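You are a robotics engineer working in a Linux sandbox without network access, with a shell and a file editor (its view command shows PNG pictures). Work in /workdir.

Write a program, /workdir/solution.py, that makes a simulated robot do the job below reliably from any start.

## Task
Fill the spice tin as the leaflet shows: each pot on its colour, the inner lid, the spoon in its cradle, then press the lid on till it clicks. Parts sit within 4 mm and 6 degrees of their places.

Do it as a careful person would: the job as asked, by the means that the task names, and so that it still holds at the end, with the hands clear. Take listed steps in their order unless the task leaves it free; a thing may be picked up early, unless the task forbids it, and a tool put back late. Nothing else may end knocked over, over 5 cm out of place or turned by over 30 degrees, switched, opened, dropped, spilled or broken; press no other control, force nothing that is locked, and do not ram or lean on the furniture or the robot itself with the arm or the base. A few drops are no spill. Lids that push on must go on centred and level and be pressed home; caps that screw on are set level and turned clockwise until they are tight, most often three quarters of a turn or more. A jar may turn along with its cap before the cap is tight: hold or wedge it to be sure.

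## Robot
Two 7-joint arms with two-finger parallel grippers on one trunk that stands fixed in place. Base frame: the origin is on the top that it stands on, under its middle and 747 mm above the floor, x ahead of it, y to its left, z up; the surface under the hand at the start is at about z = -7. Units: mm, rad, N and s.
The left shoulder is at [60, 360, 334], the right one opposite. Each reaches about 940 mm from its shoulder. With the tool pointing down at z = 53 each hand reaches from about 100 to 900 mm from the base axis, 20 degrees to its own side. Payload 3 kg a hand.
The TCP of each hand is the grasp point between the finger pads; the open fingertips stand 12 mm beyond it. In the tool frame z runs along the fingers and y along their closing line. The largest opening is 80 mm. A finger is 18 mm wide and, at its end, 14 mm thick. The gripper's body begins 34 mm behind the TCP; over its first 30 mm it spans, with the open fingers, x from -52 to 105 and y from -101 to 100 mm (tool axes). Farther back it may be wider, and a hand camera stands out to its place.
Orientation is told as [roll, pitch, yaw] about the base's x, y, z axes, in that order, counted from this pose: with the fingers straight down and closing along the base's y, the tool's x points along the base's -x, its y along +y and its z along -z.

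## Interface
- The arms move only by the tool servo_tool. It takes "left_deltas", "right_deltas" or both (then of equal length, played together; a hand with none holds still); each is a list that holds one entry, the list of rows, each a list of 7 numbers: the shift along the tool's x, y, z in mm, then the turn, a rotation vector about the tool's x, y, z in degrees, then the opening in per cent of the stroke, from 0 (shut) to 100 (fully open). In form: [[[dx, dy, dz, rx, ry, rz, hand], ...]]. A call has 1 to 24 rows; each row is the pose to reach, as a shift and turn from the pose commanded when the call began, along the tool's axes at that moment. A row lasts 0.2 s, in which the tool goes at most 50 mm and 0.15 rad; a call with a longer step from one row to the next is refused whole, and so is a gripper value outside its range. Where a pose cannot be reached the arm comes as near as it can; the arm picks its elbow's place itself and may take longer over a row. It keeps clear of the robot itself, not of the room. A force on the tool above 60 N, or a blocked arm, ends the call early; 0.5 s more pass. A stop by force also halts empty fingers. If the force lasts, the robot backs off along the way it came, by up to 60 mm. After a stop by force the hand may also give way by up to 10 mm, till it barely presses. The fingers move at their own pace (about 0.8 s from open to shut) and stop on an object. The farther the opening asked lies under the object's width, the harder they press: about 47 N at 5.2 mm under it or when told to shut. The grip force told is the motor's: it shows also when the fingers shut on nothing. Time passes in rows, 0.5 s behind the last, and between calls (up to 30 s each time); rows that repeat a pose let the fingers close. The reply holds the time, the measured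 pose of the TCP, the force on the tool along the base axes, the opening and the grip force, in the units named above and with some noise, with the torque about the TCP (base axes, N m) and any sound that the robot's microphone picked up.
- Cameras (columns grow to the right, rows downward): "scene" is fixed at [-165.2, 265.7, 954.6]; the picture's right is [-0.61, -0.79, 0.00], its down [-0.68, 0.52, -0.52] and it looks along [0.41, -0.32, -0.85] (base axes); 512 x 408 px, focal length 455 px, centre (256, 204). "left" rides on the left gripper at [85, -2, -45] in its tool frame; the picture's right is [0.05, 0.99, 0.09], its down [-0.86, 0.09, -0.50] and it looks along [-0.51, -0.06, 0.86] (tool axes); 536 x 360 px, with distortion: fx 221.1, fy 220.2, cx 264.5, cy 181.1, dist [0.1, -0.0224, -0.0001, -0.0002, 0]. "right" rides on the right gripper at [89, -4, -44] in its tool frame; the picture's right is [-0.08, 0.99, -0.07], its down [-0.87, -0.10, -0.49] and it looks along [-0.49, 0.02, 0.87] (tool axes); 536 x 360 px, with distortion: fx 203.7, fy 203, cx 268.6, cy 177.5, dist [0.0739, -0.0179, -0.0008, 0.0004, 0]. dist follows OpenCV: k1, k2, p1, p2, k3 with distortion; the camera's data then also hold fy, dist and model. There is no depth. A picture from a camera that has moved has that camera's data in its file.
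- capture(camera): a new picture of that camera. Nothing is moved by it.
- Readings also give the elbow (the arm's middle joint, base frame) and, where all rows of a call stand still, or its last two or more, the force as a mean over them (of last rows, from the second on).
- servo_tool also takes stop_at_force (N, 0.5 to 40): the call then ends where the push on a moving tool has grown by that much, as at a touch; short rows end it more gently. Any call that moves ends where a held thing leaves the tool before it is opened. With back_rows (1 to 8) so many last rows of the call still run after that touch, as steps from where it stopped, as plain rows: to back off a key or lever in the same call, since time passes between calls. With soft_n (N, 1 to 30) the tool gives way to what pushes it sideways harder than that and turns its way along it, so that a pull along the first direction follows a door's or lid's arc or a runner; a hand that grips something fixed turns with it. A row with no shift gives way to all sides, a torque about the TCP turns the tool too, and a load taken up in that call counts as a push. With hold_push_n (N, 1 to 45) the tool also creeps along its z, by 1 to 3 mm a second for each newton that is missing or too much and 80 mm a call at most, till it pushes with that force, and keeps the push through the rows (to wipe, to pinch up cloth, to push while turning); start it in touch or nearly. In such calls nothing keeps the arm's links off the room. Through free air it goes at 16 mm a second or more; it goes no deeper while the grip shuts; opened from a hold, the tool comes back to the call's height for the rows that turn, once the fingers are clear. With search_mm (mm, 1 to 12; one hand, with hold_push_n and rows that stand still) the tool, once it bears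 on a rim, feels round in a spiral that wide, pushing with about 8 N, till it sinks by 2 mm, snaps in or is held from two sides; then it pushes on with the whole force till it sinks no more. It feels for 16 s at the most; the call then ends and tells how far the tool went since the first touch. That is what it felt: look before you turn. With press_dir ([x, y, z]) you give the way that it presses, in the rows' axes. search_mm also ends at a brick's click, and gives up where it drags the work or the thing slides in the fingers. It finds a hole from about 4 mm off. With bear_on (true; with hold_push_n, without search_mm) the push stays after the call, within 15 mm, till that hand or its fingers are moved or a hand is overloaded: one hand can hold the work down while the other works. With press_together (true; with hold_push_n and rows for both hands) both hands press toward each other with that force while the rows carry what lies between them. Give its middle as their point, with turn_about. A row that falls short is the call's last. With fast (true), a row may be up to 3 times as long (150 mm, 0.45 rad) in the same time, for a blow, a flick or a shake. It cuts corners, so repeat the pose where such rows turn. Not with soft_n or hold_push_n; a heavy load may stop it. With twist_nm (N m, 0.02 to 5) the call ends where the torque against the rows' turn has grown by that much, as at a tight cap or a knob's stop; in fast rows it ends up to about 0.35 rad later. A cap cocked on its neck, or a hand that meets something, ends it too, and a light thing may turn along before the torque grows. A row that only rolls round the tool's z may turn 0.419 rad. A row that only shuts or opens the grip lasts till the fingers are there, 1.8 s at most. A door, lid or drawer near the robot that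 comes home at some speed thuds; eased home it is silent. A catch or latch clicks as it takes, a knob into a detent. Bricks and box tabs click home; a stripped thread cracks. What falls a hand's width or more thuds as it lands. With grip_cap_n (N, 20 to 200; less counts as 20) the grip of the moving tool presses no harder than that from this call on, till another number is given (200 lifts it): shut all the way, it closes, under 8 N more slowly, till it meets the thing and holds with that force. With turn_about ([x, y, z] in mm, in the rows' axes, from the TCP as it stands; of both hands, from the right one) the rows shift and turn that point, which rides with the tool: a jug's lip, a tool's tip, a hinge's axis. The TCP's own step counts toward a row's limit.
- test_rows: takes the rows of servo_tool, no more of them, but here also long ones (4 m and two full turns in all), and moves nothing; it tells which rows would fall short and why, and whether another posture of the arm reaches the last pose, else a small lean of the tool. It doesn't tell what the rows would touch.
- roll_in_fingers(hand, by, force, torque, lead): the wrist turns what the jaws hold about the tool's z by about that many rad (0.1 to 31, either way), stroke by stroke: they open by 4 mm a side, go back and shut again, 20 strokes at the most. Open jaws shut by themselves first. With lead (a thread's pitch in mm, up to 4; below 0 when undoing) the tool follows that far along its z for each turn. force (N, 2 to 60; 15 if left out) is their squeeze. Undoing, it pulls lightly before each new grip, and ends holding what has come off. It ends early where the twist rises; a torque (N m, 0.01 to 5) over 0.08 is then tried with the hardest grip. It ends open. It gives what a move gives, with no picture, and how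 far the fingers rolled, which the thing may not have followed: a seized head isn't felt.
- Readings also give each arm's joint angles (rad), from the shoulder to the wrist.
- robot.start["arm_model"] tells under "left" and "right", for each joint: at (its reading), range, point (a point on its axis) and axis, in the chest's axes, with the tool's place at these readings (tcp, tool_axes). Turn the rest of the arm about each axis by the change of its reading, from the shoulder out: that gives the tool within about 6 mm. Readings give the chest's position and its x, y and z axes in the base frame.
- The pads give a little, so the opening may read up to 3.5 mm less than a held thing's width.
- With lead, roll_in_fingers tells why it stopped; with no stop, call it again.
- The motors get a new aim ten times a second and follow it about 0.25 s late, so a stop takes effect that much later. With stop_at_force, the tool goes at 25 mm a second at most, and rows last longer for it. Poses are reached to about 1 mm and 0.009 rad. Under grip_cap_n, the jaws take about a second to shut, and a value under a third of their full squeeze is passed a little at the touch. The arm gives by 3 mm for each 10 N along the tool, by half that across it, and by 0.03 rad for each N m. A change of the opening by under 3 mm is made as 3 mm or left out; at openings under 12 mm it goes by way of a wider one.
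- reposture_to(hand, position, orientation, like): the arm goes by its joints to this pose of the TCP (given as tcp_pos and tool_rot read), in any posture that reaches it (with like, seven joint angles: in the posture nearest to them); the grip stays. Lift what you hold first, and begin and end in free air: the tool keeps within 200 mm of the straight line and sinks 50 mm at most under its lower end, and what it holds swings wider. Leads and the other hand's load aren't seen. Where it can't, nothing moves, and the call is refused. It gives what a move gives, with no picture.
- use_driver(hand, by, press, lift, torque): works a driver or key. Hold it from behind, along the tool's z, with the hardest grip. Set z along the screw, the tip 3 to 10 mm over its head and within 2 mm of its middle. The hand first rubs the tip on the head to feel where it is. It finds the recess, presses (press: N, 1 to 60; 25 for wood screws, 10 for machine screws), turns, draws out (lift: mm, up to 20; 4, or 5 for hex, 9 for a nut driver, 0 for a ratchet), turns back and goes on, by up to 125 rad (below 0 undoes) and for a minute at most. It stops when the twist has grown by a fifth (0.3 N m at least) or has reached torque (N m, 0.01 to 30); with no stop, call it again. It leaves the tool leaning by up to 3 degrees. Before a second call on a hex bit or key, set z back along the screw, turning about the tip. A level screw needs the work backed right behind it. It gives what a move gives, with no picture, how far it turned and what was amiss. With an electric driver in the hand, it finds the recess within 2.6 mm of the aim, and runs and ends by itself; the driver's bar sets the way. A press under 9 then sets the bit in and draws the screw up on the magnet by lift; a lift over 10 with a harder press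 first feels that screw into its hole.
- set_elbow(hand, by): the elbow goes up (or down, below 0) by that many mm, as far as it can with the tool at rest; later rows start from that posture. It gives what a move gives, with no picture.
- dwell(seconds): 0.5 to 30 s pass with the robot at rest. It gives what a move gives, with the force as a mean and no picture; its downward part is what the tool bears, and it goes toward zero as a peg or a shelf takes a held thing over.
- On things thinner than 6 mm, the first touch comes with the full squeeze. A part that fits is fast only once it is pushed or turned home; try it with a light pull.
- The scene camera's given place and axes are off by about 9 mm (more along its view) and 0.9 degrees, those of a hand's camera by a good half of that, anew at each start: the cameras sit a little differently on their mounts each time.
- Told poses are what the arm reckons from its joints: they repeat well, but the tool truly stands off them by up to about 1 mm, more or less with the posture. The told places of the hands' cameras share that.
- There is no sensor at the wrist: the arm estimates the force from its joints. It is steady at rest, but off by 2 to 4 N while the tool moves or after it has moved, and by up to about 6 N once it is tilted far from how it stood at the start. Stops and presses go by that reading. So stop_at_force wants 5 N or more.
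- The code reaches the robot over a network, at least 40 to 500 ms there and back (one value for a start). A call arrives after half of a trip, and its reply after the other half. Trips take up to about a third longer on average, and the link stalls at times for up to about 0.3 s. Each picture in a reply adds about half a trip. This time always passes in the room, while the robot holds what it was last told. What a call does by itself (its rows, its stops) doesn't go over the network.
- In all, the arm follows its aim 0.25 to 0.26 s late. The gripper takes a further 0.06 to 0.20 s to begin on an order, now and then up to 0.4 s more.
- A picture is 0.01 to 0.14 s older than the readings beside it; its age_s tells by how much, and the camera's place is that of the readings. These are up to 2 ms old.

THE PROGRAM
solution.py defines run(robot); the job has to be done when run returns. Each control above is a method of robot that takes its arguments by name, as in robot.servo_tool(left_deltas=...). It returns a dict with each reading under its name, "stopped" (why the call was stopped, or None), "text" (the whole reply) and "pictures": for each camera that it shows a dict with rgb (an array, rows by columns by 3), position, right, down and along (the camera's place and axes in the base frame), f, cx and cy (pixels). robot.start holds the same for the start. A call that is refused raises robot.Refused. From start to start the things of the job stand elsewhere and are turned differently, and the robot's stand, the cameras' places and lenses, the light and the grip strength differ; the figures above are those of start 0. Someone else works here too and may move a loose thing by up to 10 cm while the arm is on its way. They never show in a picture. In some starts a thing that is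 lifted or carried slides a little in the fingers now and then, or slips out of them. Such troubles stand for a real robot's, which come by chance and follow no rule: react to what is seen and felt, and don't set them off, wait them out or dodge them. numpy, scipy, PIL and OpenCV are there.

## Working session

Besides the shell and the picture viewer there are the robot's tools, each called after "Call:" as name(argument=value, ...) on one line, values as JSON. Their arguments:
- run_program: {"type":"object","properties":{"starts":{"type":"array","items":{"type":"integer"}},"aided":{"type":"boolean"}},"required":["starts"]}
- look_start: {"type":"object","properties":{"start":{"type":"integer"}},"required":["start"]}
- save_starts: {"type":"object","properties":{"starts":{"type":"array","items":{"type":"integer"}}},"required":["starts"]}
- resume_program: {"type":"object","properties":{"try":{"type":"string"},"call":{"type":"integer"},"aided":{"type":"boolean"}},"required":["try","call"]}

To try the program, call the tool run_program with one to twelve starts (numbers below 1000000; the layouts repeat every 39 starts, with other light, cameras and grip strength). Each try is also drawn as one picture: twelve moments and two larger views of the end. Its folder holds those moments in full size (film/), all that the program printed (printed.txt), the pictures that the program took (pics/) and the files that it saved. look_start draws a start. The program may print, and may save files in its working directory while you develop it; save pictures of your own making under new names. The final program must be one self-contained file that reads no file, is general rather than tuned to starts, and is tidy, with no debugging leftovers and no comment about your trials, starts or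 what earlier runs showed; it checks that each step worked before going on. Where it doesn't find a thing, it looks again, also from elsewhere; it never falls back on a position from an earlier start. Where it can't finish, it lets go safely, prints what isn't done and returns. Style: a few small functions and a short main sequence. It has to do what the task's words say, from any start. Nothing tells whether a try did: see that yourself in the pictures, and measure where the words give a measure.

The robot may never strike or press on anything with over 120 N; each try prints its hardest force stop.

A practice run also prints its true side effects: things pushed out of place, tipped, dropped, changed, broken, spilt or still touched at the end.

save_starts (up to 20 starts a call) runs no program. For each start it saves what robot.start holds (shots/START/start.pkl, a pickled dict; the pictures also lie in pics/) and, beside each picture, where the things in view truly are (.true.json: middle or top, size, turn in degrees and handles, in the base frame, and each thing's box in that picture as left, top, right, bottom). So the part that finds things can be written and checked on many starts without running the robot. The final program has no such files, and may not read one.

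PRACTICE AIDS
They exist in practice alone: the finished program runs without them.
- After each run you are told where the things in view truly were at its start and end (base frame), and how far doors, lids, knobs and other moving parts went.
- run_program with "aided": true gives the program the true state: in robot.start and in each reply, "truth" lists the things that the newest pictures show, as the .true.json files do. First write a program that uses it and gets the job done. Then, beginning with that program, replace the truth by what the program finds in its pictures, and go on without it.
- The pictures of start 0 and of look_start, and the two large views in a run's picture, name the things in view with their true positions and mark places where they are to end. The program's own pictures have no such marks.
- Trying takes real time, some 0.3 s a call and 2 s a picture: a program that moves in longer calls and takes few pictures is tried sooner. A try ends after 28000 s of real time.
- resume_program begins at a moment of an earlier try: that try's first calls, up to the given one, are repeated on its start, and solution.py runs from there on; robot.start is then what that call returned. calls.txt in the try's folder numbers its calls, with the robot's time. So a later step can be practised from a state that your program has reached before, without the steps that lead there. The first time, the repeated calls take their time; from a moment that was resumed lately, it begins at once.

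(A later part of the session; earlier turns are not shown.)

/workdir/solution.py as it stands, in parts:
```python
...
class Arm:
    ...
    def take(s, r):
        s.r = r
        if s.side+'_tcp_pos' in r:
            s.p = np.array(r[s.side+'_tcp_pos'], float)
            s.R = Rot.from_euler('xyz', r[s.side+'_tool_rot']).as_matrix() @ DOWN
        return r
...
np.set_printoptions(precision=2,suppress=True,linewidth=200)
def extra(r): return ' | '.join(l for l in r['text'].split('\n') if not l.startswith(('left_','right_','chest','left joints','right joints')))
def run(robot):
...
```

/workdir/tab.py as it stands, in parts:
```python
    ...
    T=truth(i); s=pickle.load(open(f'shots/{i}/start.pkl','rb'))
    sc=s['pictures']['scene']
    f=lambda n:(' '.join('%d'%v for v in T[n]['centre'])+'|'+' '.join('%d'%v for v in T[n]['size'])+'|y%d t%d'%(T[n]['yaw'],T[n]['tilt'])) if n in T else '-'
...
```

```bash
cd /workdir && mkdir -p src && cat > src/a_head.py <<'E'
"""Fill the spice tin: seven pots, the inner lid, the spoon, then press the lid on.

Lengths are in mm. A pose is a 4 x 4 matrix in the base frame; a thing's own frame
lies in the middle of its foot, with z up.
"""
import itertools

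import cv2
import numpy as np
from scipy.optimize import least_squares, linear_sum_assignment
from scipy.spatial.transform import Rotation


# ---------------------------------------------------------------- geometry

def shift(x=0.0, y=0.0, z=0.0):
    pose = np.eye(4)
    pose[:3, 3] = x, y, z
    return pose


def turn(x=0.0, y=0.0, z=0.0):
    pose = np.eye(4)
    pose[:3, :3] = cv2.Rodrigues(np.array([x, y, z], float))[0]
    return pose


def apply(pose, points):
    return points @ pose[:3, :3].T + pose[:3, 3]


def wrap(angle):
    return (angle + np.pi) % (2 * np.pi) - np.pi


def heading(pose):
    """The turn about the vertical of a roughly upright frame."""
    return np.arctan2(pose[1, 0] - pose[0, 1], pose[0, 0] + pose[1, 1])


def unit(vectors):
    return vectors / (norm(vectors, axis=-1, keepdims=True) + 1e-9)


inv, norm = np.linalg.inv, np.linalg.norm
DOWN = turn(y=np.pi)
E
cat > src/explore_arm.py <<'E'
import pickle, time
class Arm:
    def __init__(self, robot, side):
        self.robot, self.side = robot, side
        self.sign = 1 if side == "left" else -1
        self.shoulder = np.add(robot.start["chest position"], robot.start["arm_model"][side]["point"][0])
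        self.width = 80.0
        self.read(robot.start)
    def read(self, reply):
        self.pose = shift(*reply[self.side + "_tcp_pos"])
        self.pose[:3, :3] = Rotation.from_euler("xyz", reply[self.side + "_tool_rot"]).as_matrix()
        self.pose = self.pose @ DOWN
        self.reply = reply
        return reply
    def rows(self, poses):
        steps = [inv(self.pose) @ pose for pose in poses]
        return {self.side + "_deltas": [[[*s[:3, 3].tolist(), *Rotation.from_matrix(s[:3, :3]).as_rotvec(degrees=True).tolist(), self.width / 0.8] for s in steps]]}
    def polar(self, pose):
        x, y, _ = pose[:3, 3] - self.shoulder
        bearing = np.arctan2(y, x)
        local = turn(z=-bearing) @ pose @ DOWN
        middle = -self.sign * np.pi / 4
        roll = middle + wrap(heading(local) - middle)
        lean = Rotation.from_matrix((local @ turn(z=-roll))[:3, :3]).as_rotvec()
        return np.array([bearing, np.hypot(x, y), pose[2, 3], lean[0], lean[1], roll])
    def arc(self, a, b, count):
        return [shift(*self.shoulder[:2]) @ turn(z=bearing) @ shift(r, 0, z) @ turn(lx, ly) @ turn(z=roll) @ DOWN
                for bearing, r, z, lx, ly, roll in np.linspace(self.polar(a), self.polar(b), count + 1)[1:]]
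    def follow(self, corners, pace=45.0, **options):
        path, last = [], self.pose
        for corner in corners:
            step = inv(last) @ corner
            spin = Rotation.from_matrix(step[:3, :3]).as_rotvec()
            count = int(max(norm(step[:3, 3]) / pace, norm(spin) / 0.13)) + 1
            path += [last @ shift(*step[:3, 3] * k / count) @ turn(*spin * k / count) for k in range(1, count + 1)]
            last = corner
        for k in range(0, len(path), 24):
            reply = self.read(self.robot.servo_tool(**self.rows(path[k:k + 24]), **options))
            if reply["stopped"] or "out of reach" in reply["text"]:
                print('SHORT', extra(reply)); return False
        return True
    def travel(self, pose):
        path = self.arc(self.pose, pose, 6)
        t = self.robot.test_rows(**self.rows(path))
        if 'fall short' in t['text']:
            print('TEST', t['text'][:200])
            b, r, z, lx, ly, roll = self.polar(pose)
            try:
                self.read(self.robot.reposture_to(hand=self.side, position=pose[:3,3].tolist(), orientation=Rotation.from_matrix((pose@DOWN)[:3,:3]).as_euler('xyz').tolist(), like=[-self.sign*b,0,0,2.4,0,0.8,self.sign*roll]))
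                return True
            except self.robot.Refused as e:
                print('REF', e); return False
        return self.follow(path)
    def look(self):
        r = self.robot.capture(camera=self.side)
        d = dict(r['pictures'][self.side]); d['tool'] = self.pose.copy(); d['side'] = self.side; d['truth']=r.get('truth'); d['opening']=self.reply[self.side+'_opening']
        return d
def extra(r): return ' | '.join(l for l in r['text'].split('\n') if not l.startswith(('left_','right_','chest','left joints','right joints')))
def viewpose(target, dist, yaw, pitch):
    return shift(*target) @ turn(z=yaw) @ turn(y=pitch) @ DOWN @ shift(*(np.array([0.5,0,-0.866])*dist - [87,0,-45]))
E
cat src/a_head.py src/explore_arm.py > solution.py; cat >> solution.py <<'E'
def run(robot):
    L, R = Arm(robot,'left'), Arm(robot,'right')
    out=[]
    def park(a): a.travel(shift(300,a.sign*660,330)@turn(z=a.sign*0.5)@DOWN)
    for a in (L,R):
        p=a.pose.copy(); p[2,3]=max(p[2,3],330); a.follow([p])
    park(L)
    for a in (R,L):
        for x,y,d,yaw,pitch in [(400,0,400,0,.15),(340,0,380,-1.4,.5),(340,130,340,-2.3,.3),(340,200,400,-1.2,.0),(320,200,340,0,.75),(360,330,400,0.9,.4),(340,560,400,0,.5),(340,650,380,1.2,.3)]:
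            if a.travel(viewpose((x,a.sign*y,0),d,a.sign*yaw,pitch)):
                v=a.look(); v['tag']='survey'; out.append(v); print(a.side,a.pose[:3,3],a.reply[a.side+'_joint angles'],a.reply['clock'])
        park(a)
    T={t['name']:t for v in out for t in v['truth']}
    def near(a,name,views,dz=0):
        c=np.array(T[name]['centre'])+[0,0,dz]
        for d,yaw,pitch in views:
            P=viewpose(c,d,yaw,pitch)
            U=P.copy(); U[2,3]=max(U[2,3],170)
            if a.travel(U) and a.follow([P],stop_at_force=15) :
                v=a.look(); v['tag']=name; out.append(v)
                a.follow([U])
    near(L,'steel spice tin',[(230,0,.5),(200,-1.5,.5),(200,-1.5,0),(200,0,0),(220,-2.8,.2),(220,-1.2,-.3)])
    near(L,'brass spice spoon',[(130,0,.5),(125,0,0),(130,-3.1,0),(130,-3.1,.5),(150,0,-.35)])
    near(L,'orange spice pot',[(150,0,.5),(150,0,0),(150,1.4,0),(170,-1.4,-.3)])
    park(L)
    near(R,'flat inner lid',[(180,0,.5),(140,0,0),(140,0,.8),(160,-1.2,.3)])
    near(R,'spice tin lid',[(190,-.7,.5),(170,-.7,.2),(200,-2,.1),(200,2.4,-.2)])
    park(R)
    pickle.dump(out,open('shots.pkl','wb'))
E
```

```text
(no output)
```

Call:
run_program(starts=[0,39,21], aided=true)

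```text
start 0: the program ran to its end; ended at 236 s after 170 calls; force stops 0; side effects: none; picture: runs/006_start0/film.png
truly, at the start (base frame, mm): yellow spice pot middle [266.0, 57.0, 33.0], turned -82.0 degrees; red spice pot middle [343.0, 222.0, 33.0], turned 108.0 degrees; green spice pot middle [206.0, 200.0, 33.0], turned -145.0 degrees; black spice pot middle [373.0, 127.0, 33.0], turned 120.0 degrees; blue spice pot middle [491.0, 21.0, 33.0], turned -176.0 degrees; orange spice pot middle [469.0, 185.0, 33.0], turned 12.0 degrees; purple spice pot middle [372.0, 312.0, 22.0], turned 144.0 degrees; flat inner lid middle [421.0, -303.0, 14.0], turned 163.0 degrees; brass spice spoon middle [260.0, -284.0, 16.0], turned -88.0 degrees; spice tin lid middle [268.0, -535.0, 25.0], turned 90.0 degrees; leaflet middle [654.0, -156.0, 126.0], turned -88.0 degrees; white prep board middle [362.0, -157.0, 2.0], turned -88.0 degrees; steel spice tin middle [331.0, -82.0, 44.0], turned -88.0 degrees
truly, at the end (base frame, mm): yellow spice pot middle [266.0, 57.0, 33.0], turned -82.0 degrees; red spice pot middle [343.0, 222.0, 33.0], turned 108.0 degrees; green spice pot middle [206.0, 200.0, 33.0], turned -145.0 degrees; black spice pot middle [373.0, 127.0, 33.0], turned 120.0 degrees; blue spice pot middle [491.0, 21.0, 33.0], turned -176.0 degrees; orange spice pot middle [469.0, 185.0, 33.0], turned 12.0 degrees; flat inner lid middle [421.0, -303.0, 14.0], turned 163.0 degrees; brass spice spoon middle [260.0, -284.0, 16.0], turned -88.0 degrees; spice tin lid middle [268.0, -535.0, 25.0], turned 90.0 degrees; green t-shirt middle [454.0, -819.0, -5.0], its own corners (two of the hem, then the upper outer ends) [[312.0, -1030.0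, -5.0], [613.0, -1018.0, -4.0], [680.0, -709.0, -4.0], [220.0, -727.0, -4.0]], the middle of its top edge [447.0, -639.0, -5.0], 100% lying open
right [ 3.334e+02 -3.000e-01  3.144e+02] [0.487, -0.23, 0.375, 2.339, 0.216, 1.124, 0.742] 8.3
right [347.7  44.8 298.2] [0.583, 0.187, 0.469, 1.901, -0.237, 1.559, -0.274] 11.7
right [ 344.  -134.1  262.7] [0.536, -0.483, 0.257, 2.749, -0.239, 0.883, -1.381] 15.2
right [ 298.3 -304.5  302.3] [0.23, -1.044, 0.0, 2.965, -0.002, 1.223, -0.965] 18.6
right [ 429.9 -200.2  239.2] [0.14, 0.136, 0.169, 2.145, 0.187, 1.585, 0.243] 22.0
right [ 368.1 -340.2  320.9] [-0.105, -0.569, -0.003, 2.627, 0.286, 1.381, 0.698] 25.4
right [ 385.1 -560.5  319.4] [-0.176, -0.208, -0.255, 2.292, -0.243, 1.524, -0.344] 28.8
right [ 334.4 -636.   302.1] [-0.421, -0.305, -0.396, 2.417, 0.005, 1.276, 0.415] 32.1
left [331.3  -0.9 314.3] [0.379, -0.239, 0.483, 2.334, 0.243, 1.138, 0.73] 38.9
left [348.  -44.7 298.7] [0.485, 0.192, 0.574, 1.904, -0.253, 1.557, -0.26] 42.3
left [343.8 134.3 263.4] [0.463, -0.496, 0.332, 2.751, -0.19, 0.88, -1.426] 45.6
left [299.  305.4 301.4] [0.176, -1.049, 0.049, 2.971, 0.045, 1.215, -1.012] 49.0
left [429.1 199.4 238.8] [0.063, 0.141, 0.248, 2.143, 0.182, 1.587, 0.257] 52.6
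left [367.8 340.8 320.8] [-0.201, -0.572, 0.082, 2.625, 0.323, 1.396, 0.656] 56.0
left [385.7 560.  319.5] [-0.278, -0.208, -0.159, 2.295, -0.23, 1.513, -0.358] 59.4
left [335.1 636.5 301.5] [-0.51, -0.29, -0.311, 2.414, 0.026, 1.279, 0.394] 62.8
TEST left hand would fall short: row 3, 4, 5, 6 (row 3: the arm would meet the other arm; short by 7.0 mm and 0.122 rad; no clear posture reaches the last pose from here; it does with the tool turned by [-
REF it found no way there; nothing moved
TEST left hand would fall short: row 4, 5, 6 (row 4: the arm would meet the other arm; short by 0.0 mm and 0.244 rad; no clear posture reaches the last pose from here; it does with the tool turned by [-0.1
REF it found no way there; nothing moved
TEST right hand would fall short: row 5, 6 (row 5: joint 2, 7 at its end (1 is at the shoulder); short by 1.0 mm and 0.89 rad; another posture of the arm reaches the last pose)

start 39: the program ran to its end; ended at 218 s after 170 calls; force stops 0; side effects: none; picture: runs/006_start39/film.png
truly, at the start (base frame, mm): yellow spice pot middle [266.0, 57.0, 33.0], turned -82.0 degrees; red spice pot middle [343.0, 222.0, 33.0], turned 108.0 degrees; green spice pot middle [206.0, 200.0, 33.0], turned -145.0 degrees; black spice pot middle [373.0, 127.0, 33.0], turned 120.0 degrees; blue spice pot middle [491.0, 21.0, 33.0], turned -176.0 degrees; orange spice pot middle [469.0, 185.0, 33.0], turned 12.0 degrees; purple spice pot middle [372.0, 312.0, 22.0], turned 144.0 degrees; flat inner lid middle [421.0, -303.0, 14.0], turned 163.0 degrees; brass spice spoon middle [260.0, -284.0, 16.0], turned -88.0 degrees; spice tin lid middle [268.0, -535.0, 25.0], turned 90.0 degrees; leaflet middle [654.0, -156.0, 126.0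], turned -88.0 degrees; white prep board middle [362.0, -157.0, 2.0], turned -88.0 degrees; steel spice tin middle [331.0, -82.0, 44.0], turned -88.0 degrees
truly, at the end (base frame, mm): yellow spice pot middle [266.0, 57.0, 33.0], turned -82.0 degrees; red spice pot middle [343.0, 222.0, 33.0], turned 108.0 degrees; green spice pot middle [206.0, 200.0, 33.0], turned -145.0 degrees; black spice pot middle [373.0, 127.0, 33.0], turned 120.0 degrees; blue spice pot middle [491.0, 21.0, 33.0], turned -176.0 degrees; orange spice pot middle [469.0, 185.0, 33.0], turned 12.0 degrees; purple spice pot middle [372.0, 312.0, 22.0], turned 144.0 degrees; flat inner lid middle [421.0, -303.0, 14.0], turned 163.0 degrees; brass spice spoon middle [260.0, -284.0, 16.0], turned -88.0 degrees; spice tin lid middle [268.0, -535.0, 25.0], turned 90.0 degrees; green t-shirt middle [454.0, -819.0, -5.0], its own corners (two of the hem, then the upper outer ends) [[312.0, -1030.0, -5.0], [613.0, -1018.0, -4.0], [680.0, -709.0, -4.0], [220.0, -727.0, -4.0]], the middle of its top edge [447.0, -639.0, -5.0], 100% lying open; wooden tasting tray middle [520.0, 845.0, 4.0], turned -91.0 degrees
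right [ 3.330e+02 -1.000e-01  3.145e+02] [0.543, -0.227, 0.325, 2.339, 0.202, 1.121, 0.756] 7.8
right [347.8  45.7 298.2] [0.632, 0.185, 0.417, 1.897, -0.23, 1.56, -0.281] 10.9
right [ 343.4 -134.6  263.2] [0.576, -0.482, 0.215, 2.749, -0.264, 0.89, -1.367] 14.0
right [ 298.  -305.3  301.4] [0.255, -1.051, -0.031, 2.972, -0.026, 1.218, -0.944] 17.1
right [ 429.6 -199.3  238.4] [0.18, 0.138, 0.127, 2.143, 0.192, 1.587, 0.239] 20.2
right [ 367.9 -340.7  321.9] [-0.068, -0.572, -0.037, 2.627, 0.269, 1.377, 0.716] 23.3
right [ 385.6 -560.2  319.2] [-0.138, -0.211, -0.291, 2.293, -0.248, 1.522, -0.339] 26.4
right [ 334.8 -636.5  302. ] [-0.386, -0.307, -0.428, 2.416, -0.01, 1.276, 0.424] 29.5
left [3.358e+02 3.000e-01 3.161e+02] [0.358, -0.237, 0.492, 2.325, 0.246, 1.143, 0.723] 36.1
left [347.3 -45.4 297.9] [0.471, 0.199, 0.592, 1.902, -0.258, 1.56, -0.26] 39.2
left [343.8 135.3 262.9] [0.45, -0.501, 0.344, 2.754, -0.183, 0.874, -1.426] 42.3
left [298.4 304.2 301.7] [0.157, -1.047, 0.07, 2.969, 0.068, 1.22, -1.03] 45.4
left [430.2 200.1 239.5] [0.028, 0.14, 0.283, 2.145, 0.175, 1.583, 0.265] 48.5
left [368.3 341.8 320.8] [-0.202, -0.567, 0.079, 2.623, 0.326, 1.398, 0.648] 51.6
left [386.2 559.8 320.6] [-0.279, -0.208, -0.152, 2.295, -0.234, 1.515, -0.354] 54.7
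left [334.5 636.4 300.9] [-0.513, -0.286, -0.311, 2.412, 0.033, 1.283, 0.393] 57.8
TEST left hand would fall short: row 3, 4, 5, 6 (row 3: the arm would meet the other arm; short by 5.0 mm and 0.087 rad; no clear posture reaches the last pose from here; it does with the tool turned by [-
REF it found no way there; nothing moved
TEST left hand would fall short: row 5, 6 (row 5: the arm would meet the other arm; short by 1.0 mm and 0.559 rad; no clear posture reaches the last pose from here; it does with the tool turned by [-0.175,
REF it found no way there; nothing moved
TEST right hand would fall short: row 5, 6 (row 5: joint 2, 7 at its end (1 is at the shoulder); short by 2.0 mm and 0.89 rad; another posture of the arm reaches the last pose)

start 21: the program ran to its end; ended at 204 s after 164 calls; force stops 0; side effects: none; picture: runs/006_start21/film.png
truly, at the start (base frame, mm): yellow spice pot middle [448.0, 299.0, 23.0], turned 166.0 degrees; red spice pot middle [170.0, 116.0, 35.0], turned -35.0 degrees; green spice pot middle [205.0, 227.0, 35.0], turned -98.0 degrees; black spice pot middle [366.0, 296.0, 23.0], turned 155.0 degrees; blue spice pot middle [453.0, 108.0, 35.0], turned 157.0 degrees; orange spice pot middle [412.0, 193.0, 35.0], turned -85.0 degrees; purple spice pot middle [330.0, 69.0, 35.0], turned -138.0 degrees; flat inner lid middle [402.0, -291.0, 17.0], turned -157.0 degrees; brass spice spoon middle [217.0, -290.0, 19.0], turned -91.0 degrees; spice tin lid middle [240.0, -582.0, 27.0], turned -139.0 degrees; leaflet middle [613.0, -109.0, 129.0], turned -88.0 degrees; white prep board middle [327.0, -168.0, 5.0], turned -91.0 degrees; steel spice tin middle [299.0, -92.0, 46.0], turned -91.0 degrees
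truly, at the end (base frame, mm): yellow spice pot middle [448.0, 299.0, 23.0], turned 166.0 degrees; red spice pot middle [170.0, 116.0, 35.0], turned -35.0 degrees; green spice pot middle [205.0, 227.0, 35.0], turned -98.0 degrees; black spice pot middle [366.0, 296.0, 23.0], turned 155.0 degrees; blue spice pot middle [453.0, 108.0, 35.0], turned 157.0 degrees; orange spice pot middle [412.0, 193.0, 35.0], turned -85.0 degrees; purple spice pot middle [330.0, 69.0, 35.0], turned -138.0 degrees; flat inner lid middle [402.0, -291.0, 17.0], turned -157.0 degrees; brass spice spoon middle [217.0, -290.0, 19.0], turned -91.0 degrees; spice tin lid middle [240.0, -582.0, 27.0], turned -139.0 degrees; green t-shirt middle [386.0, -834.0, -2.0], its own corners (two of the hem, then the upper outer ends) [[234.0, -1037.0, -2.0], [535.0, -1040.0, -1.0], [617.0, -735.0, -1.0], [157.0, -731.0, -1.0]], the middle of its top edge [388.0, -654.0, -2.0], 100% lying open
right [332.8   0.  315.6] [0.527, -0.23, 0.339, 2.339, 0.208, 1.126, 0.754] 8.2
right [348.2  45.2 298.2] [0.618, 0.185, 0.433, 1.899, -0.236, 1.559, -0.281] 11.3
right [ 342.9 -134.4  262.2] [0.565, -0.482, 0.227, 2.751, -0.251, 0.885, -1.368] 14.4
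right [ 299.9 -305.5  301.8] [0.248, -1.04, -0.024, 2.967, -0.023, 1.216, -0.96] 17.6
right [ 429.4 -200.   238.3] [0.169, 0.136, 0.138, 2.145, 0.19, 1.587, 0.244] 20.7
right [ 367.9 -340.5  321.8] [-0.077, -0.574, -0.03, 2.628, 0.276, 1.377, 0.705] 23.9
right [ 384.5 -560.7  319.2] [-0.15, -0.211, -0.279, 2.293, -0.251, 1.524, -0.337] 27.0
right [ 334.6 -636.   301.4] [-0.394, -0.302, -0.421, 2.414, 0.002, 1.281, 0.424] 30.1
left [ 3.301e+02 -2.000e-01  3.148e+02] [0.358, -0.248, 0.501, 2.337, 0.258, 1.141, 0.714] 36.6
left [348.7 -44.9 298.8] [0.464, 0.201, 0.599, 1.899, -0.265, 1.567, -0.257] 39.9
left [342.8 134.2 262.1] [0.449, -0.503, 0.349, 2.758, -0.178, 0.869, -1.426] 43.0
left [298.4 305.1 302.1] [0.152, -1.047, 0.073, 2.967, 0.07, 1.225, -1.03] 46.2
left [429.6 199.6 239. ] [0.026, 0.143, 0.29, 2.142, 0.169, 1.587, 0.265] 49.3
left [367.3 341.3 320.6] [-0.208, -0.572, 0.086, 2.627, 0.33, 1.398, 0.654] 52.5
left [386.3 559.9 319.6] [-0.283, -0.206, -0.152, 2.295, -0.229, 1.513, -0.365] 55.7
left [334.7 636.2 302. ] [-0.517, -0.293, -0.302, 2.417, 0.026, 1.278, 0.401] 58.8
SHORT clock: 108.2 | left hand out of reach, approached as far as the arm can: row 2 (row 2: the arm would meet the robot's body; short by 21.0 mm and 0.0 rad)
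TEST left hand would fall short: row 6 (row 6: the arm would meet the other arm; short by 3.0 mm and 0.105 rad; no clear posture reaches the last pose from here; it does with the tool turned by [-0.262, -0
REF it found no way there; nothing moved
TEST left hand would fall short: row 2, 3, 4, 5, 6 (row 2: the arm would meet the other arm; short by 17.0 mm and 0.506 rad; no clear posture reaches the last pose from here)
REF it found no way there; nothing moved
TEST left hand would fall short: row 3, 4, 5, 6 (row 3: the arm would meet the other arm; short by 13.0 mm and 0.052 rad; no clear posture reaches the last pose from here; it does with the tool turned by [
REF it found no way there; nothing moved
TEST right hand would fall short: row 5, 6 (row 5: joint 2, 7 at its end (1 is at the shoulder); short by 2.0 mm and 0.716 rad; another posture of the arm reaches the last pose)
```

```bash
cd /workdir && cat > dev.py <<'E'
exec(open('/workdir/src/a_head.py').read())
import pickle,time
np.set_printoptions(precision=2,suppress=True,linewidth=200)
class View:
    def __init__(s,d):
        s.d=d; s.rgb=d['rgb']; s.side=d['side']; s.tool=d['tool']; s.tag=d.get('tag')
        s.told=np.eye(4); s.told[:3]=np.column_stack([d['right'],d['down'],d['along'],d['position']])
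        s.K=np.array([[d['f'],0,d['cx']],[0,d.get('fy',d['f']),d['cy']],[0,0,1]]); s.dist=np.array(d.get('dist',np.zeros(5)),float)
        s.pose=s.told
    def project(s,P):
        c=apply(inv(s.pose),P); x,y=c[...,0]/c[...,2],c[...,1]/c[...,2]
        k1,k2,p1,p2,k3=s.dist; r=x*x+y*y; g=1+r*(k1+r*(k2+r*k3))
        return np.stack([s.K[0,0]*(x*g+2*p1*x*y+p2*(r+2*x*x))+s.K[0,2],s.K[1,1]*(y*g+p1*(r+2*y*y)+2*p2*x*y)+s.K[1,2]],-1)+OFF
    def rays(s,px):
        u=cv2.undistortPointsIter((px-OFF).reshape(-1,1,2).astype(float),s.K,s.dist,None,None,(3,30,1e-8))[:,0]
        return unit(np.c_[u,np.ones(len(u))])
OFF=np.zeros(2)
def nudge(x): return shift(*x[:3])@turn(*np.asarray(x[3:6])/200)
def matches(V):
    sift=cv2.SIFT_create(contrastThreshold=0.01)
    F=[]
    for v in V:
        k,d=sift.detectAndCompute(cv2.cvtColor(v.rgb,cv2.COLOR_RGB2GRAY),None); F.append((v.rays(np.array([p.pt for p in k])-0.25),d))
    pairs=[]
    for i,j in itertools.combinations(range(len(V)),2):
        m=[(a.queryIdx,a.trainIdx) for a,b in cv2.BFMatcher().knnMatch(F[i][1],F[j][1],k=2) if a.distance<0.75*b.distance]
        if m: m=np.array(m); pairs.append((V[i],V[j],F[i][0][m[:,0]],F[j][0][m[:,1]]))
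    return pairs
def calib(V,pairs=None):
    pairs=pairs or matches(V)
    def miss(x):
        o=[]
        for a,b,ra,rb in pairs:
            A,B=a.told@nudge(x),b.told@nudge(x); t=unit(B[:3,3]-A[:3,3]); na=np.cross(t,ra@A[:3,:3].T); wb=rb@B[:3,:3].T; nb=np.cross(t,wb)
            o.append((na*wb).sum(1)/np.sqrt((na*na+nb*nb).sum(1))*a.K[0,0])
        return np.concatenate(o)
    x=np.zeros(6)
    for sc in (4,1.5,.5,.3):
        keep=np.abs(miss(x))<4*sc
        r=least_squares(lambda x:np.r_[miss(x)[keep],x*0.03],x,loss='cauchy',f_scale=sc); x=r.x
    e=miss(x)[keep]
    return x,keep.sum(),np.median(np.abs(e)),np.sqrt(np.diag(inv(r.jac.T@r.jac)))*.3
def load(p): return [View(d) for d in pickle.load(open(p,'rb'))]
E
python3 - <<'E'
from dev import *
import glob
for p in sorted(glob.glob('runs/006_*/shots.pkl')):
    A=load(p)
    for side in ('left','right'):
        V=[v for v in A if v.side==side]; t=time.time()
        print(p,side,V[0].rgb.shape,V[0].K[0,0],V[0].d.get('model'),*calib([v for v in V if v.tag=='survey']),time.time()-t)
        print('      all',*calib(V))
import pickle
S=set()
for i in range(40):
    s=pickle.load(open(f'shots/{i}/start.pkl','rb'))
    for c in ('left','right'):
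        d=s['pictures'][c]; T=shift(*s[c+'_tcp_pos'])@DOWN
        S.add((d['rgb'].shape,d.get('model'))); 
        if i%4==0: print(i,c,d['f'],d.get('dist'),apply(inv(T),d['position']),T[:3,:3].T@d['along'])
print(S)
E
```

```text
runs/006_start0/shots.pkl left (360, 536, 3) 221.1 radial [ 2.88 -2.07  8.21 -1.92 -1.59 -1.43] 555 0.1961830880145921 [0.19 0.23 0.48 0.09 0.07 0.09] 1.096647024154663
      all [ 2.72 -2.04  7.59 -1.93 -1.55 -1.49] 996 0.24163950879386475 [0.08 0.11 0.21 0.06 0.04 0.08]
runs/006_start0/shots.pkl right (360, 536, 3) 203.7 radial [-4.75  6.06 -0.86  0.39  0.48 -0.83] 306 0.18868373526257948 [0.26 0.22 0.61 0.1  0.12 0.14] 0.9164233207702637
      all [-3.5   4.97 -2.06 -0.16  0.02 -0.77] 467 0.27980147202395017 [0.17 0.23 0.52 0.1  0.09 0.13]
runs/006_start21/shots.pkl left (360, 536, 3) 245.8 radial [ 5.25  1.12  1.38 -0.24  0.73 -0.21] 465 0.23227133520169976 [0.12 0.13 0.51 0.06 0.06 0.1 ] 0.8555905818939209
      all [ 4.4   0.47  1.18 -0.45  0.97 -0.09] 852 0.3119187233747901 [0.1  0.13 0.35 0.06 0.05 0.08]
runs/006_start21/shots.pkl right (360, 536, 3) 231.5 radial [ 0.63  2.58 -5.59 -0.96 -0.64  1.01] 357 0.22677282807671187 [0.22 0.18 0.56 0.1  0.11 0.12] 1.0466995239257812
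      all [-0.85  2.12 -5.2  -1.17  0.03  0.91] 530 0.2879294345488108 [0.1  0.07 0.43 0.06 0.05 0.1 ]
runs/006_start39/shots.pkl left (360, 536, 3) 216.7 radial [-2.63 -2.91 11.83 -0.8   0.79 -0.49] 572 0.18116959702457458 [0.04 0.09 0.66 0.06 0.05 0.1 ] 0.9944522380828857
      all [-2.66 -2.76 10.03 -0.81  0.75 -0.49] 985 0.2546015943536607 [0.03 0.06 0.44 0.05 0.04 0.08]
runs/006_start39/shots.pkl right (360, 536, 3) 211.1 radial [ 0.13 -1.37 10.52  0.75  0.41  0.81] 476 0.2789281460093158 [0.09 0.03 0.53 0.06 0.06 0.12] 1.2067153453826904
      all [ 1.38 -1.93 10.64  0.48 -0.09  0.84] 716 0.303382726780079 [0.16 0.07 0.36 0.05 0.07 0.09]
0 left 221.1 [ 0.1  -0.02 -0.   -0.    0.  ] [ 82.7  -2.9 -45.3] [-0.51 -0.05  0.86]
0 right 203.7 [ 0.07 -0.02 -0.    0.    0.  ] [ 88.5  -4.9 -44.3] [-0.49  0.02  0.87]
4 left 230.5 [ 0.05 -0.01 -0.   -0.    0.  ] [ 91.    1.7 -45.7] [-0.52  0.05  0.86]
4 right 214.8 [ 0.1  -0.02 -0.    0.    0.  ] [ 86.   -2.7 -47.4] [-0.55 -0.01  0.83]
8 left 195.1 [ 0.1  -0.03 -0.    0.    0.  ] [ 81.8  -4.2 -43.9] [-0.61 -0.06  0.79]
8 right 236.6 [ 0.1  -0.03  0.    0.    0.  ] [ 93.2   3.7 -48.5] [-0.54  0.01  0.84]
12 left 233.2 [ 0.1  -0.03 -0.    0.    0.  ] [ 87.3   0.6 -47.3] [-0.53 -0.03  0.85]
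12 right 239.2 [ 0.04 -0.    0.    0.    0.  ] [ 87.7   2.3 -47.9] [-0.61  0.02  0.79]
16 left 226.2 [ 0.09 -0.02 -0.    0.    0.  ] [ 87.9  -2.  -46.8] [-0.54  0.03  0.84]
16 right 214.0 [ 0.09 -0.02  0.   -0.    0.  ] [ 83.6   4.7 -44.5] [-0.57  0.03  0.82]
20 left 239.1 [ 0.06 -0.02 -0.    0.    0.  ] [ 92.3   3.3 -46.7] [-0.51  0.03  0.86]
20 right 215.9 [ 0.06 -0.03  0.    0.    0.  ] [ 88.3  -6.2 -46.3] [-0.6  -0.06  0.8 ]
24 left 206.9 [ 0.1  -0.03 -0.   -0.    0.  ] [ 90.3   4.  -42.9] [-0.5   0.07  0.87]
24 right 210.6 [ 0.07 -0.02  0.   -0.    0.  ] [ 84.8  -2.5 -45.8] [-0.54 -0.05  0.84]
28 left 229.4 [ 0.09 -0.04  0.   -0.    0.  ] [ 88.7  -3.3 -45.5] [-0.52  0.02  0.85]
28 right 230.3 [ 0.06 -0.02  0.    0.    0.  ] [ 86.6  -2.  -44.1] [-0.59 -0.01  0.81]
32 left 251.2 [ 0.07 -0.02 -0.    0.    0.  ] [ 86.9  -4.3 -48.9] [-0.49  0.05  0.87]
32 right 212.3 [ 0.1  -0.02  0.    0.    0.  ] [ 86.6   3.9 -45.1] [-0.5   0.02  0.87]
36 left 248.0 [ 0.08 -0.01 -0.   -0.    0.  ] [ 88.9   1.  -43. ] [-0.5   0.02  0.87]
36 right 214.1 [ 0.1  -0.02 -0.   -0.    0.  ] [ 88.3   3.7 -45. ] [-0.52  0.04  0.85]
{((360, 536, 3), 'radial')}
```

```bash
cd /workdir && python3 - <<'E'
from dev import *
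import glob
tiles=[]
for p in sorted(glob.glob('runs/006_*/shots.pkl')):
    A=load(p)
    for side in ('left','right'):
        V=[v for v in A if v.side==side]
        M=np.array([inv(v.tool)@v.told for v in V]); print(side,M[:,:3,3].mean(0),M[:,:3,3].std(0),M[:,:3,2].std(0)*1000)
        if '_start0' in p: print(M[:8,:3,3].T)
        x=calib(V)[0]
        v=V[0]; v.pose=M.mean(0)@nudge(x)
        img=np.median([w.rgb for w in V],0).astype(np.uint8)
        # rectify on the planes y=+-40 (inner pad faces)
        row=[]
        for sy in (-1,1):
            gx,gz=np.meshgrid(np.arange(-20,20,.2),np.arange(-20,20,.2))
            P=np.stack([gx,gx*0+sy*40,gz],-1); u=v.project(P).astype(np.float32)
            t=cv2.remap(img,u[...,0],u[...,1],cv2.INTER_CUBIC); t=(255*(t/255.)**.5).astype(np.uint8)
            cv2.rectangle(t,(55,40),(145,160),(255,0,0),1); row.append(t)
        gx,gz=np.meshgrid(np.arange(30,70,.2),np.arange(-20,20,.2))
        for sy in (-1,1):
            P=np.stack([gx*0+9,sy*gx,gz],-1); u=v.project(P).astype(np.float32)
            t=cv2.remap(img,u[...,0],u[...,1],cv2.INTER_CUBIC); t=(255*(t/255.)**.5).astype(np.uint8)
            cv2.rectangle(t,(50,40),(120,160),(255,0,0),1); row.append(t)
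        tiles.append(np.vstack(row))
cv2.imwrite('tmp/a.png',np.hstack(tiles)[...,::-1])
E
```

```text
left [ 83.05  -3.   -45.43] [0.19 0.17 0.2 ] [0.98 1.23 0.61]
[[ 83.33  82.93  82.94  82.99  83.26  83.51  82.91  83.09]
 [ -2.96  -3.22  -2.85  -3.26  -3.2   -2.94  -3.19  -2.86]
 [-45.47 -45.62 -45.29 -45.58 -45.56 -45.3  -45.47 -46.  ]]
right [ 88.45  -4.83 -44.61] [0.16 0.25 0.22] [1.09 1.06 0.61]
[[ 88.41  88.48  88.48  88.15  88.1   88.52  88.58  88.36]
 [ -5.17  -4.78  -4.7   -5.27  -5.01  -4.86  -4.37  -5.04]
 [-44.64 -44.6  -44.57 -44.96 -44.48 -45.02 -44.42 -44.66]]
left [ 83.42   0.19 -46.41] [0.17 0.15 0.17] [0.95 0.83 0.56]
right [ 89.32  -6.17 -45.7 ] [0.19 0.29 0.12] [0.72 0.91 0.41]
left [ 91.6   -0.8  -45.82] [0.18 0.23 0.24] [0.81 0.62 0.63]
right [ 90.99  -2.69 -46.29] [0.24 0.17 0.21] [0.7  0.91 0.48]
```

View /workdir/tmp/a.png

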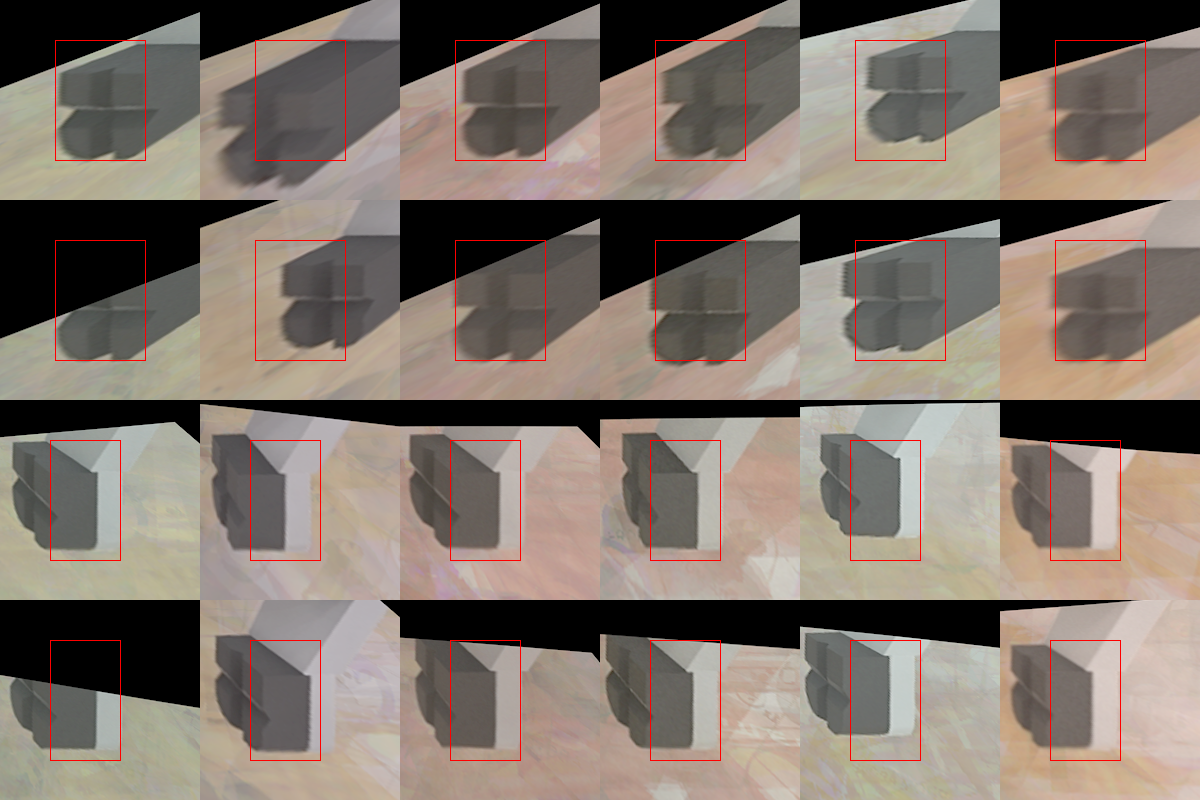

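```bash
cd /workdir && cat >> dev.py <<'E'
def sample(img,px):
    px=px.astype(np.float32); return cv2.remap(img,px[...,0],px[...,1],cv2.INTER_LINEAR,borderMode=cv2.BORDER_REPLICATE)
def tone(v):
    if not hasattr(v,'tone'): v.tone=np.log(cv2.GaussianBlur(v.rgb.astype(np.float32),(0,0),0.6)+60)
    return v.tone
def edges(v,P,T,L):
    px=v.project(P); t=unit(v.project(P+T*.1)-px); n=np.c_[-t[:,1],t[:,0]]
    k=np.arange(-L-1,L+1.01,.5); pr=sample(tone(v),px[:,None]+n[:,None]*k[None,:,None])
    g=norm(pr[:,2:]-pr[:,:-2],axis=2); k=k[2:-2]; a,b,c=g[:,:-2],g[:,1:-1],g[:,2:]
    i=(np.sqrt(b)*(b>=a)*(b>=c)*np.exp(-.5*(k/L*1.5)**2)).argmax(1); r=np.arange(len(P)); a,b,c=a[r,i],b[r,i],c[r,i]
    off=k[i]+.25*np.clip((c-a)/(2*b-a-c+1e-9),-1,1)
    ok=(px>3).all(1)&(px<[532,356]).all(1)&(unit(apply(inv(v.pose),P))[:,2]>.5)
    return px+n*off[:,None],n,ok*np.minimum(b/.08,1)
def gfit(V,model,x,Ls=(8,6,4,3,2,2),prior=1e-3):
    x=np.array(x,float)
    for L in Ls:
        J=[];E=[];W=[]
        for v in V:
            P,T=model(x,v); q,n,w=edges(v,P,T,L); p0=v.project(P); e=((q-p0)*n).sum(1)
            J.append(np.stack([((v.project(model(x+d*.01,v)[0])-p0)*n).sum(1)/.01 for d in np.eye(len(x))],1));E.append(e);W.append(w)
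        J,E,W=map(np.concatenate,(J,E,W)); k=W>0;J,E,W=J[k],E[k],W[k]; d=np.zeros(len(x))
        for _ in range(5):
            w=W/(1+((E-J@d)/(L/4))**2); d=np.linalg.solve((J.T*w)@J+prior*np.eye(len(x)),(J.T*w)@E)
        x+=d
    return x,(W*(np.abs(E-J@d)<.7)).mean()
def seg(a,b,n=10):
    a,b=np.array(a,float),np.array(b,float); return np.linspace(a,b,n),np.tile(unit(b-a),(n,1))
def circ(r,z,c=(0,0),n=48):
    a=np.arange(n)*2*np.pi/n; return np.c_[c[0]+r*np.cos(a),c[1]+r*np.sin(a),a*0+z],np.c_[-np.sin(a),np.cos(a),a*0]
def cat(L): return np.concatenate([l[0] for l in L]),np.concatenate([l[1] for l in L])
def placed(M,pt): return apply(M,pt[0]),pt[1]@M[:3,:3].T
def draw(v,P,s=2,col=(0,255,0),img=None):
    if img is None: img=cv2.resize(v.rgb[...,::-1],None,fx=s,fy=s,interpolation=cv2.INTER_CUBIC)
    P=P[unit(apply(inv(v.pose),P))[:,2]>.45]
    for u in (v.project(P)+.5)*s-.5:
        if np.abs(u).max()<1e4: cv2.circle(img,(int(u[0]*16),int(u[1]*16)),10,col,-1,cv2.LINE_AA,4)
    return img
E
python3 - <<'E'
from dev import *
import glob
tiles=[]
def pads(w,yb=9.5,zt=-5.7,zb=10,yt=8.7):
    return cat([s for k in (-1,1) for s in (seg((9,k*(w+yb),-3),(9,k*(w+yb),7)),seg((9,k*(w+1.5),zb),(9,k*(w+7.5),zb)),seg((-6,k*(w+yt),zt),(7,k*(w+yt),zt)))])
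for p in sorted(glob.glob('runs/006_*/shots.pkl')):
    A=load(p)
    for side in ('left','right'):
        V=[v for v in A if v.side==side]
        x=calib(V)[0]
        for v in V: v.pose=v.told@nudge(x)
        y,sc=gfit(V,lambda x,v:placed(v.tool@shift(*x),pads(40)),[0,0,0]); print(side,y,sc)
        y2,sc=gfit(V,lambda x,v:placed(v.tool@shift(*x[:3]),pads(40,zt=x[3])),[*y,-5.7]); print('  ',y2,sc)
        v=V[1]; tiles.append(draw(v,apply(v.tool@shift(*y),pads(40)[0]),3)[690:,150:1500])
cv2.imwrite('tmp/a.png',np.vstack(tiles[1:5]))
E
```

```text
left [-0.43 -0.01  0.18] 0.6115377
   [-0.29 -0.08  0.01 -5.37] 0.66120774
right [-0.43  2.5   0.63] 0.57543194
   [-0.2   2.5   0.18 -5.07] 0.6800077
left [-0.26 -0.38  0.  ] 0.60441387
   [-0.09 -0.37 -0.38 -5.14] 0.68641984
right [-1.26 -0.26  0.62] 0.6295545
   [-0.81 -0.32  0.15 -5.09] 0.72872555
left [-0.98 -0.9  -2.48] 0.6628981
   [-1.   -0.89 -2.45 -5.74] 0.6556297
right [-2.04  0.05  0.74] 0.7007691
   [-1.89  0.06  0.55 -5.45] 0.73051816
```

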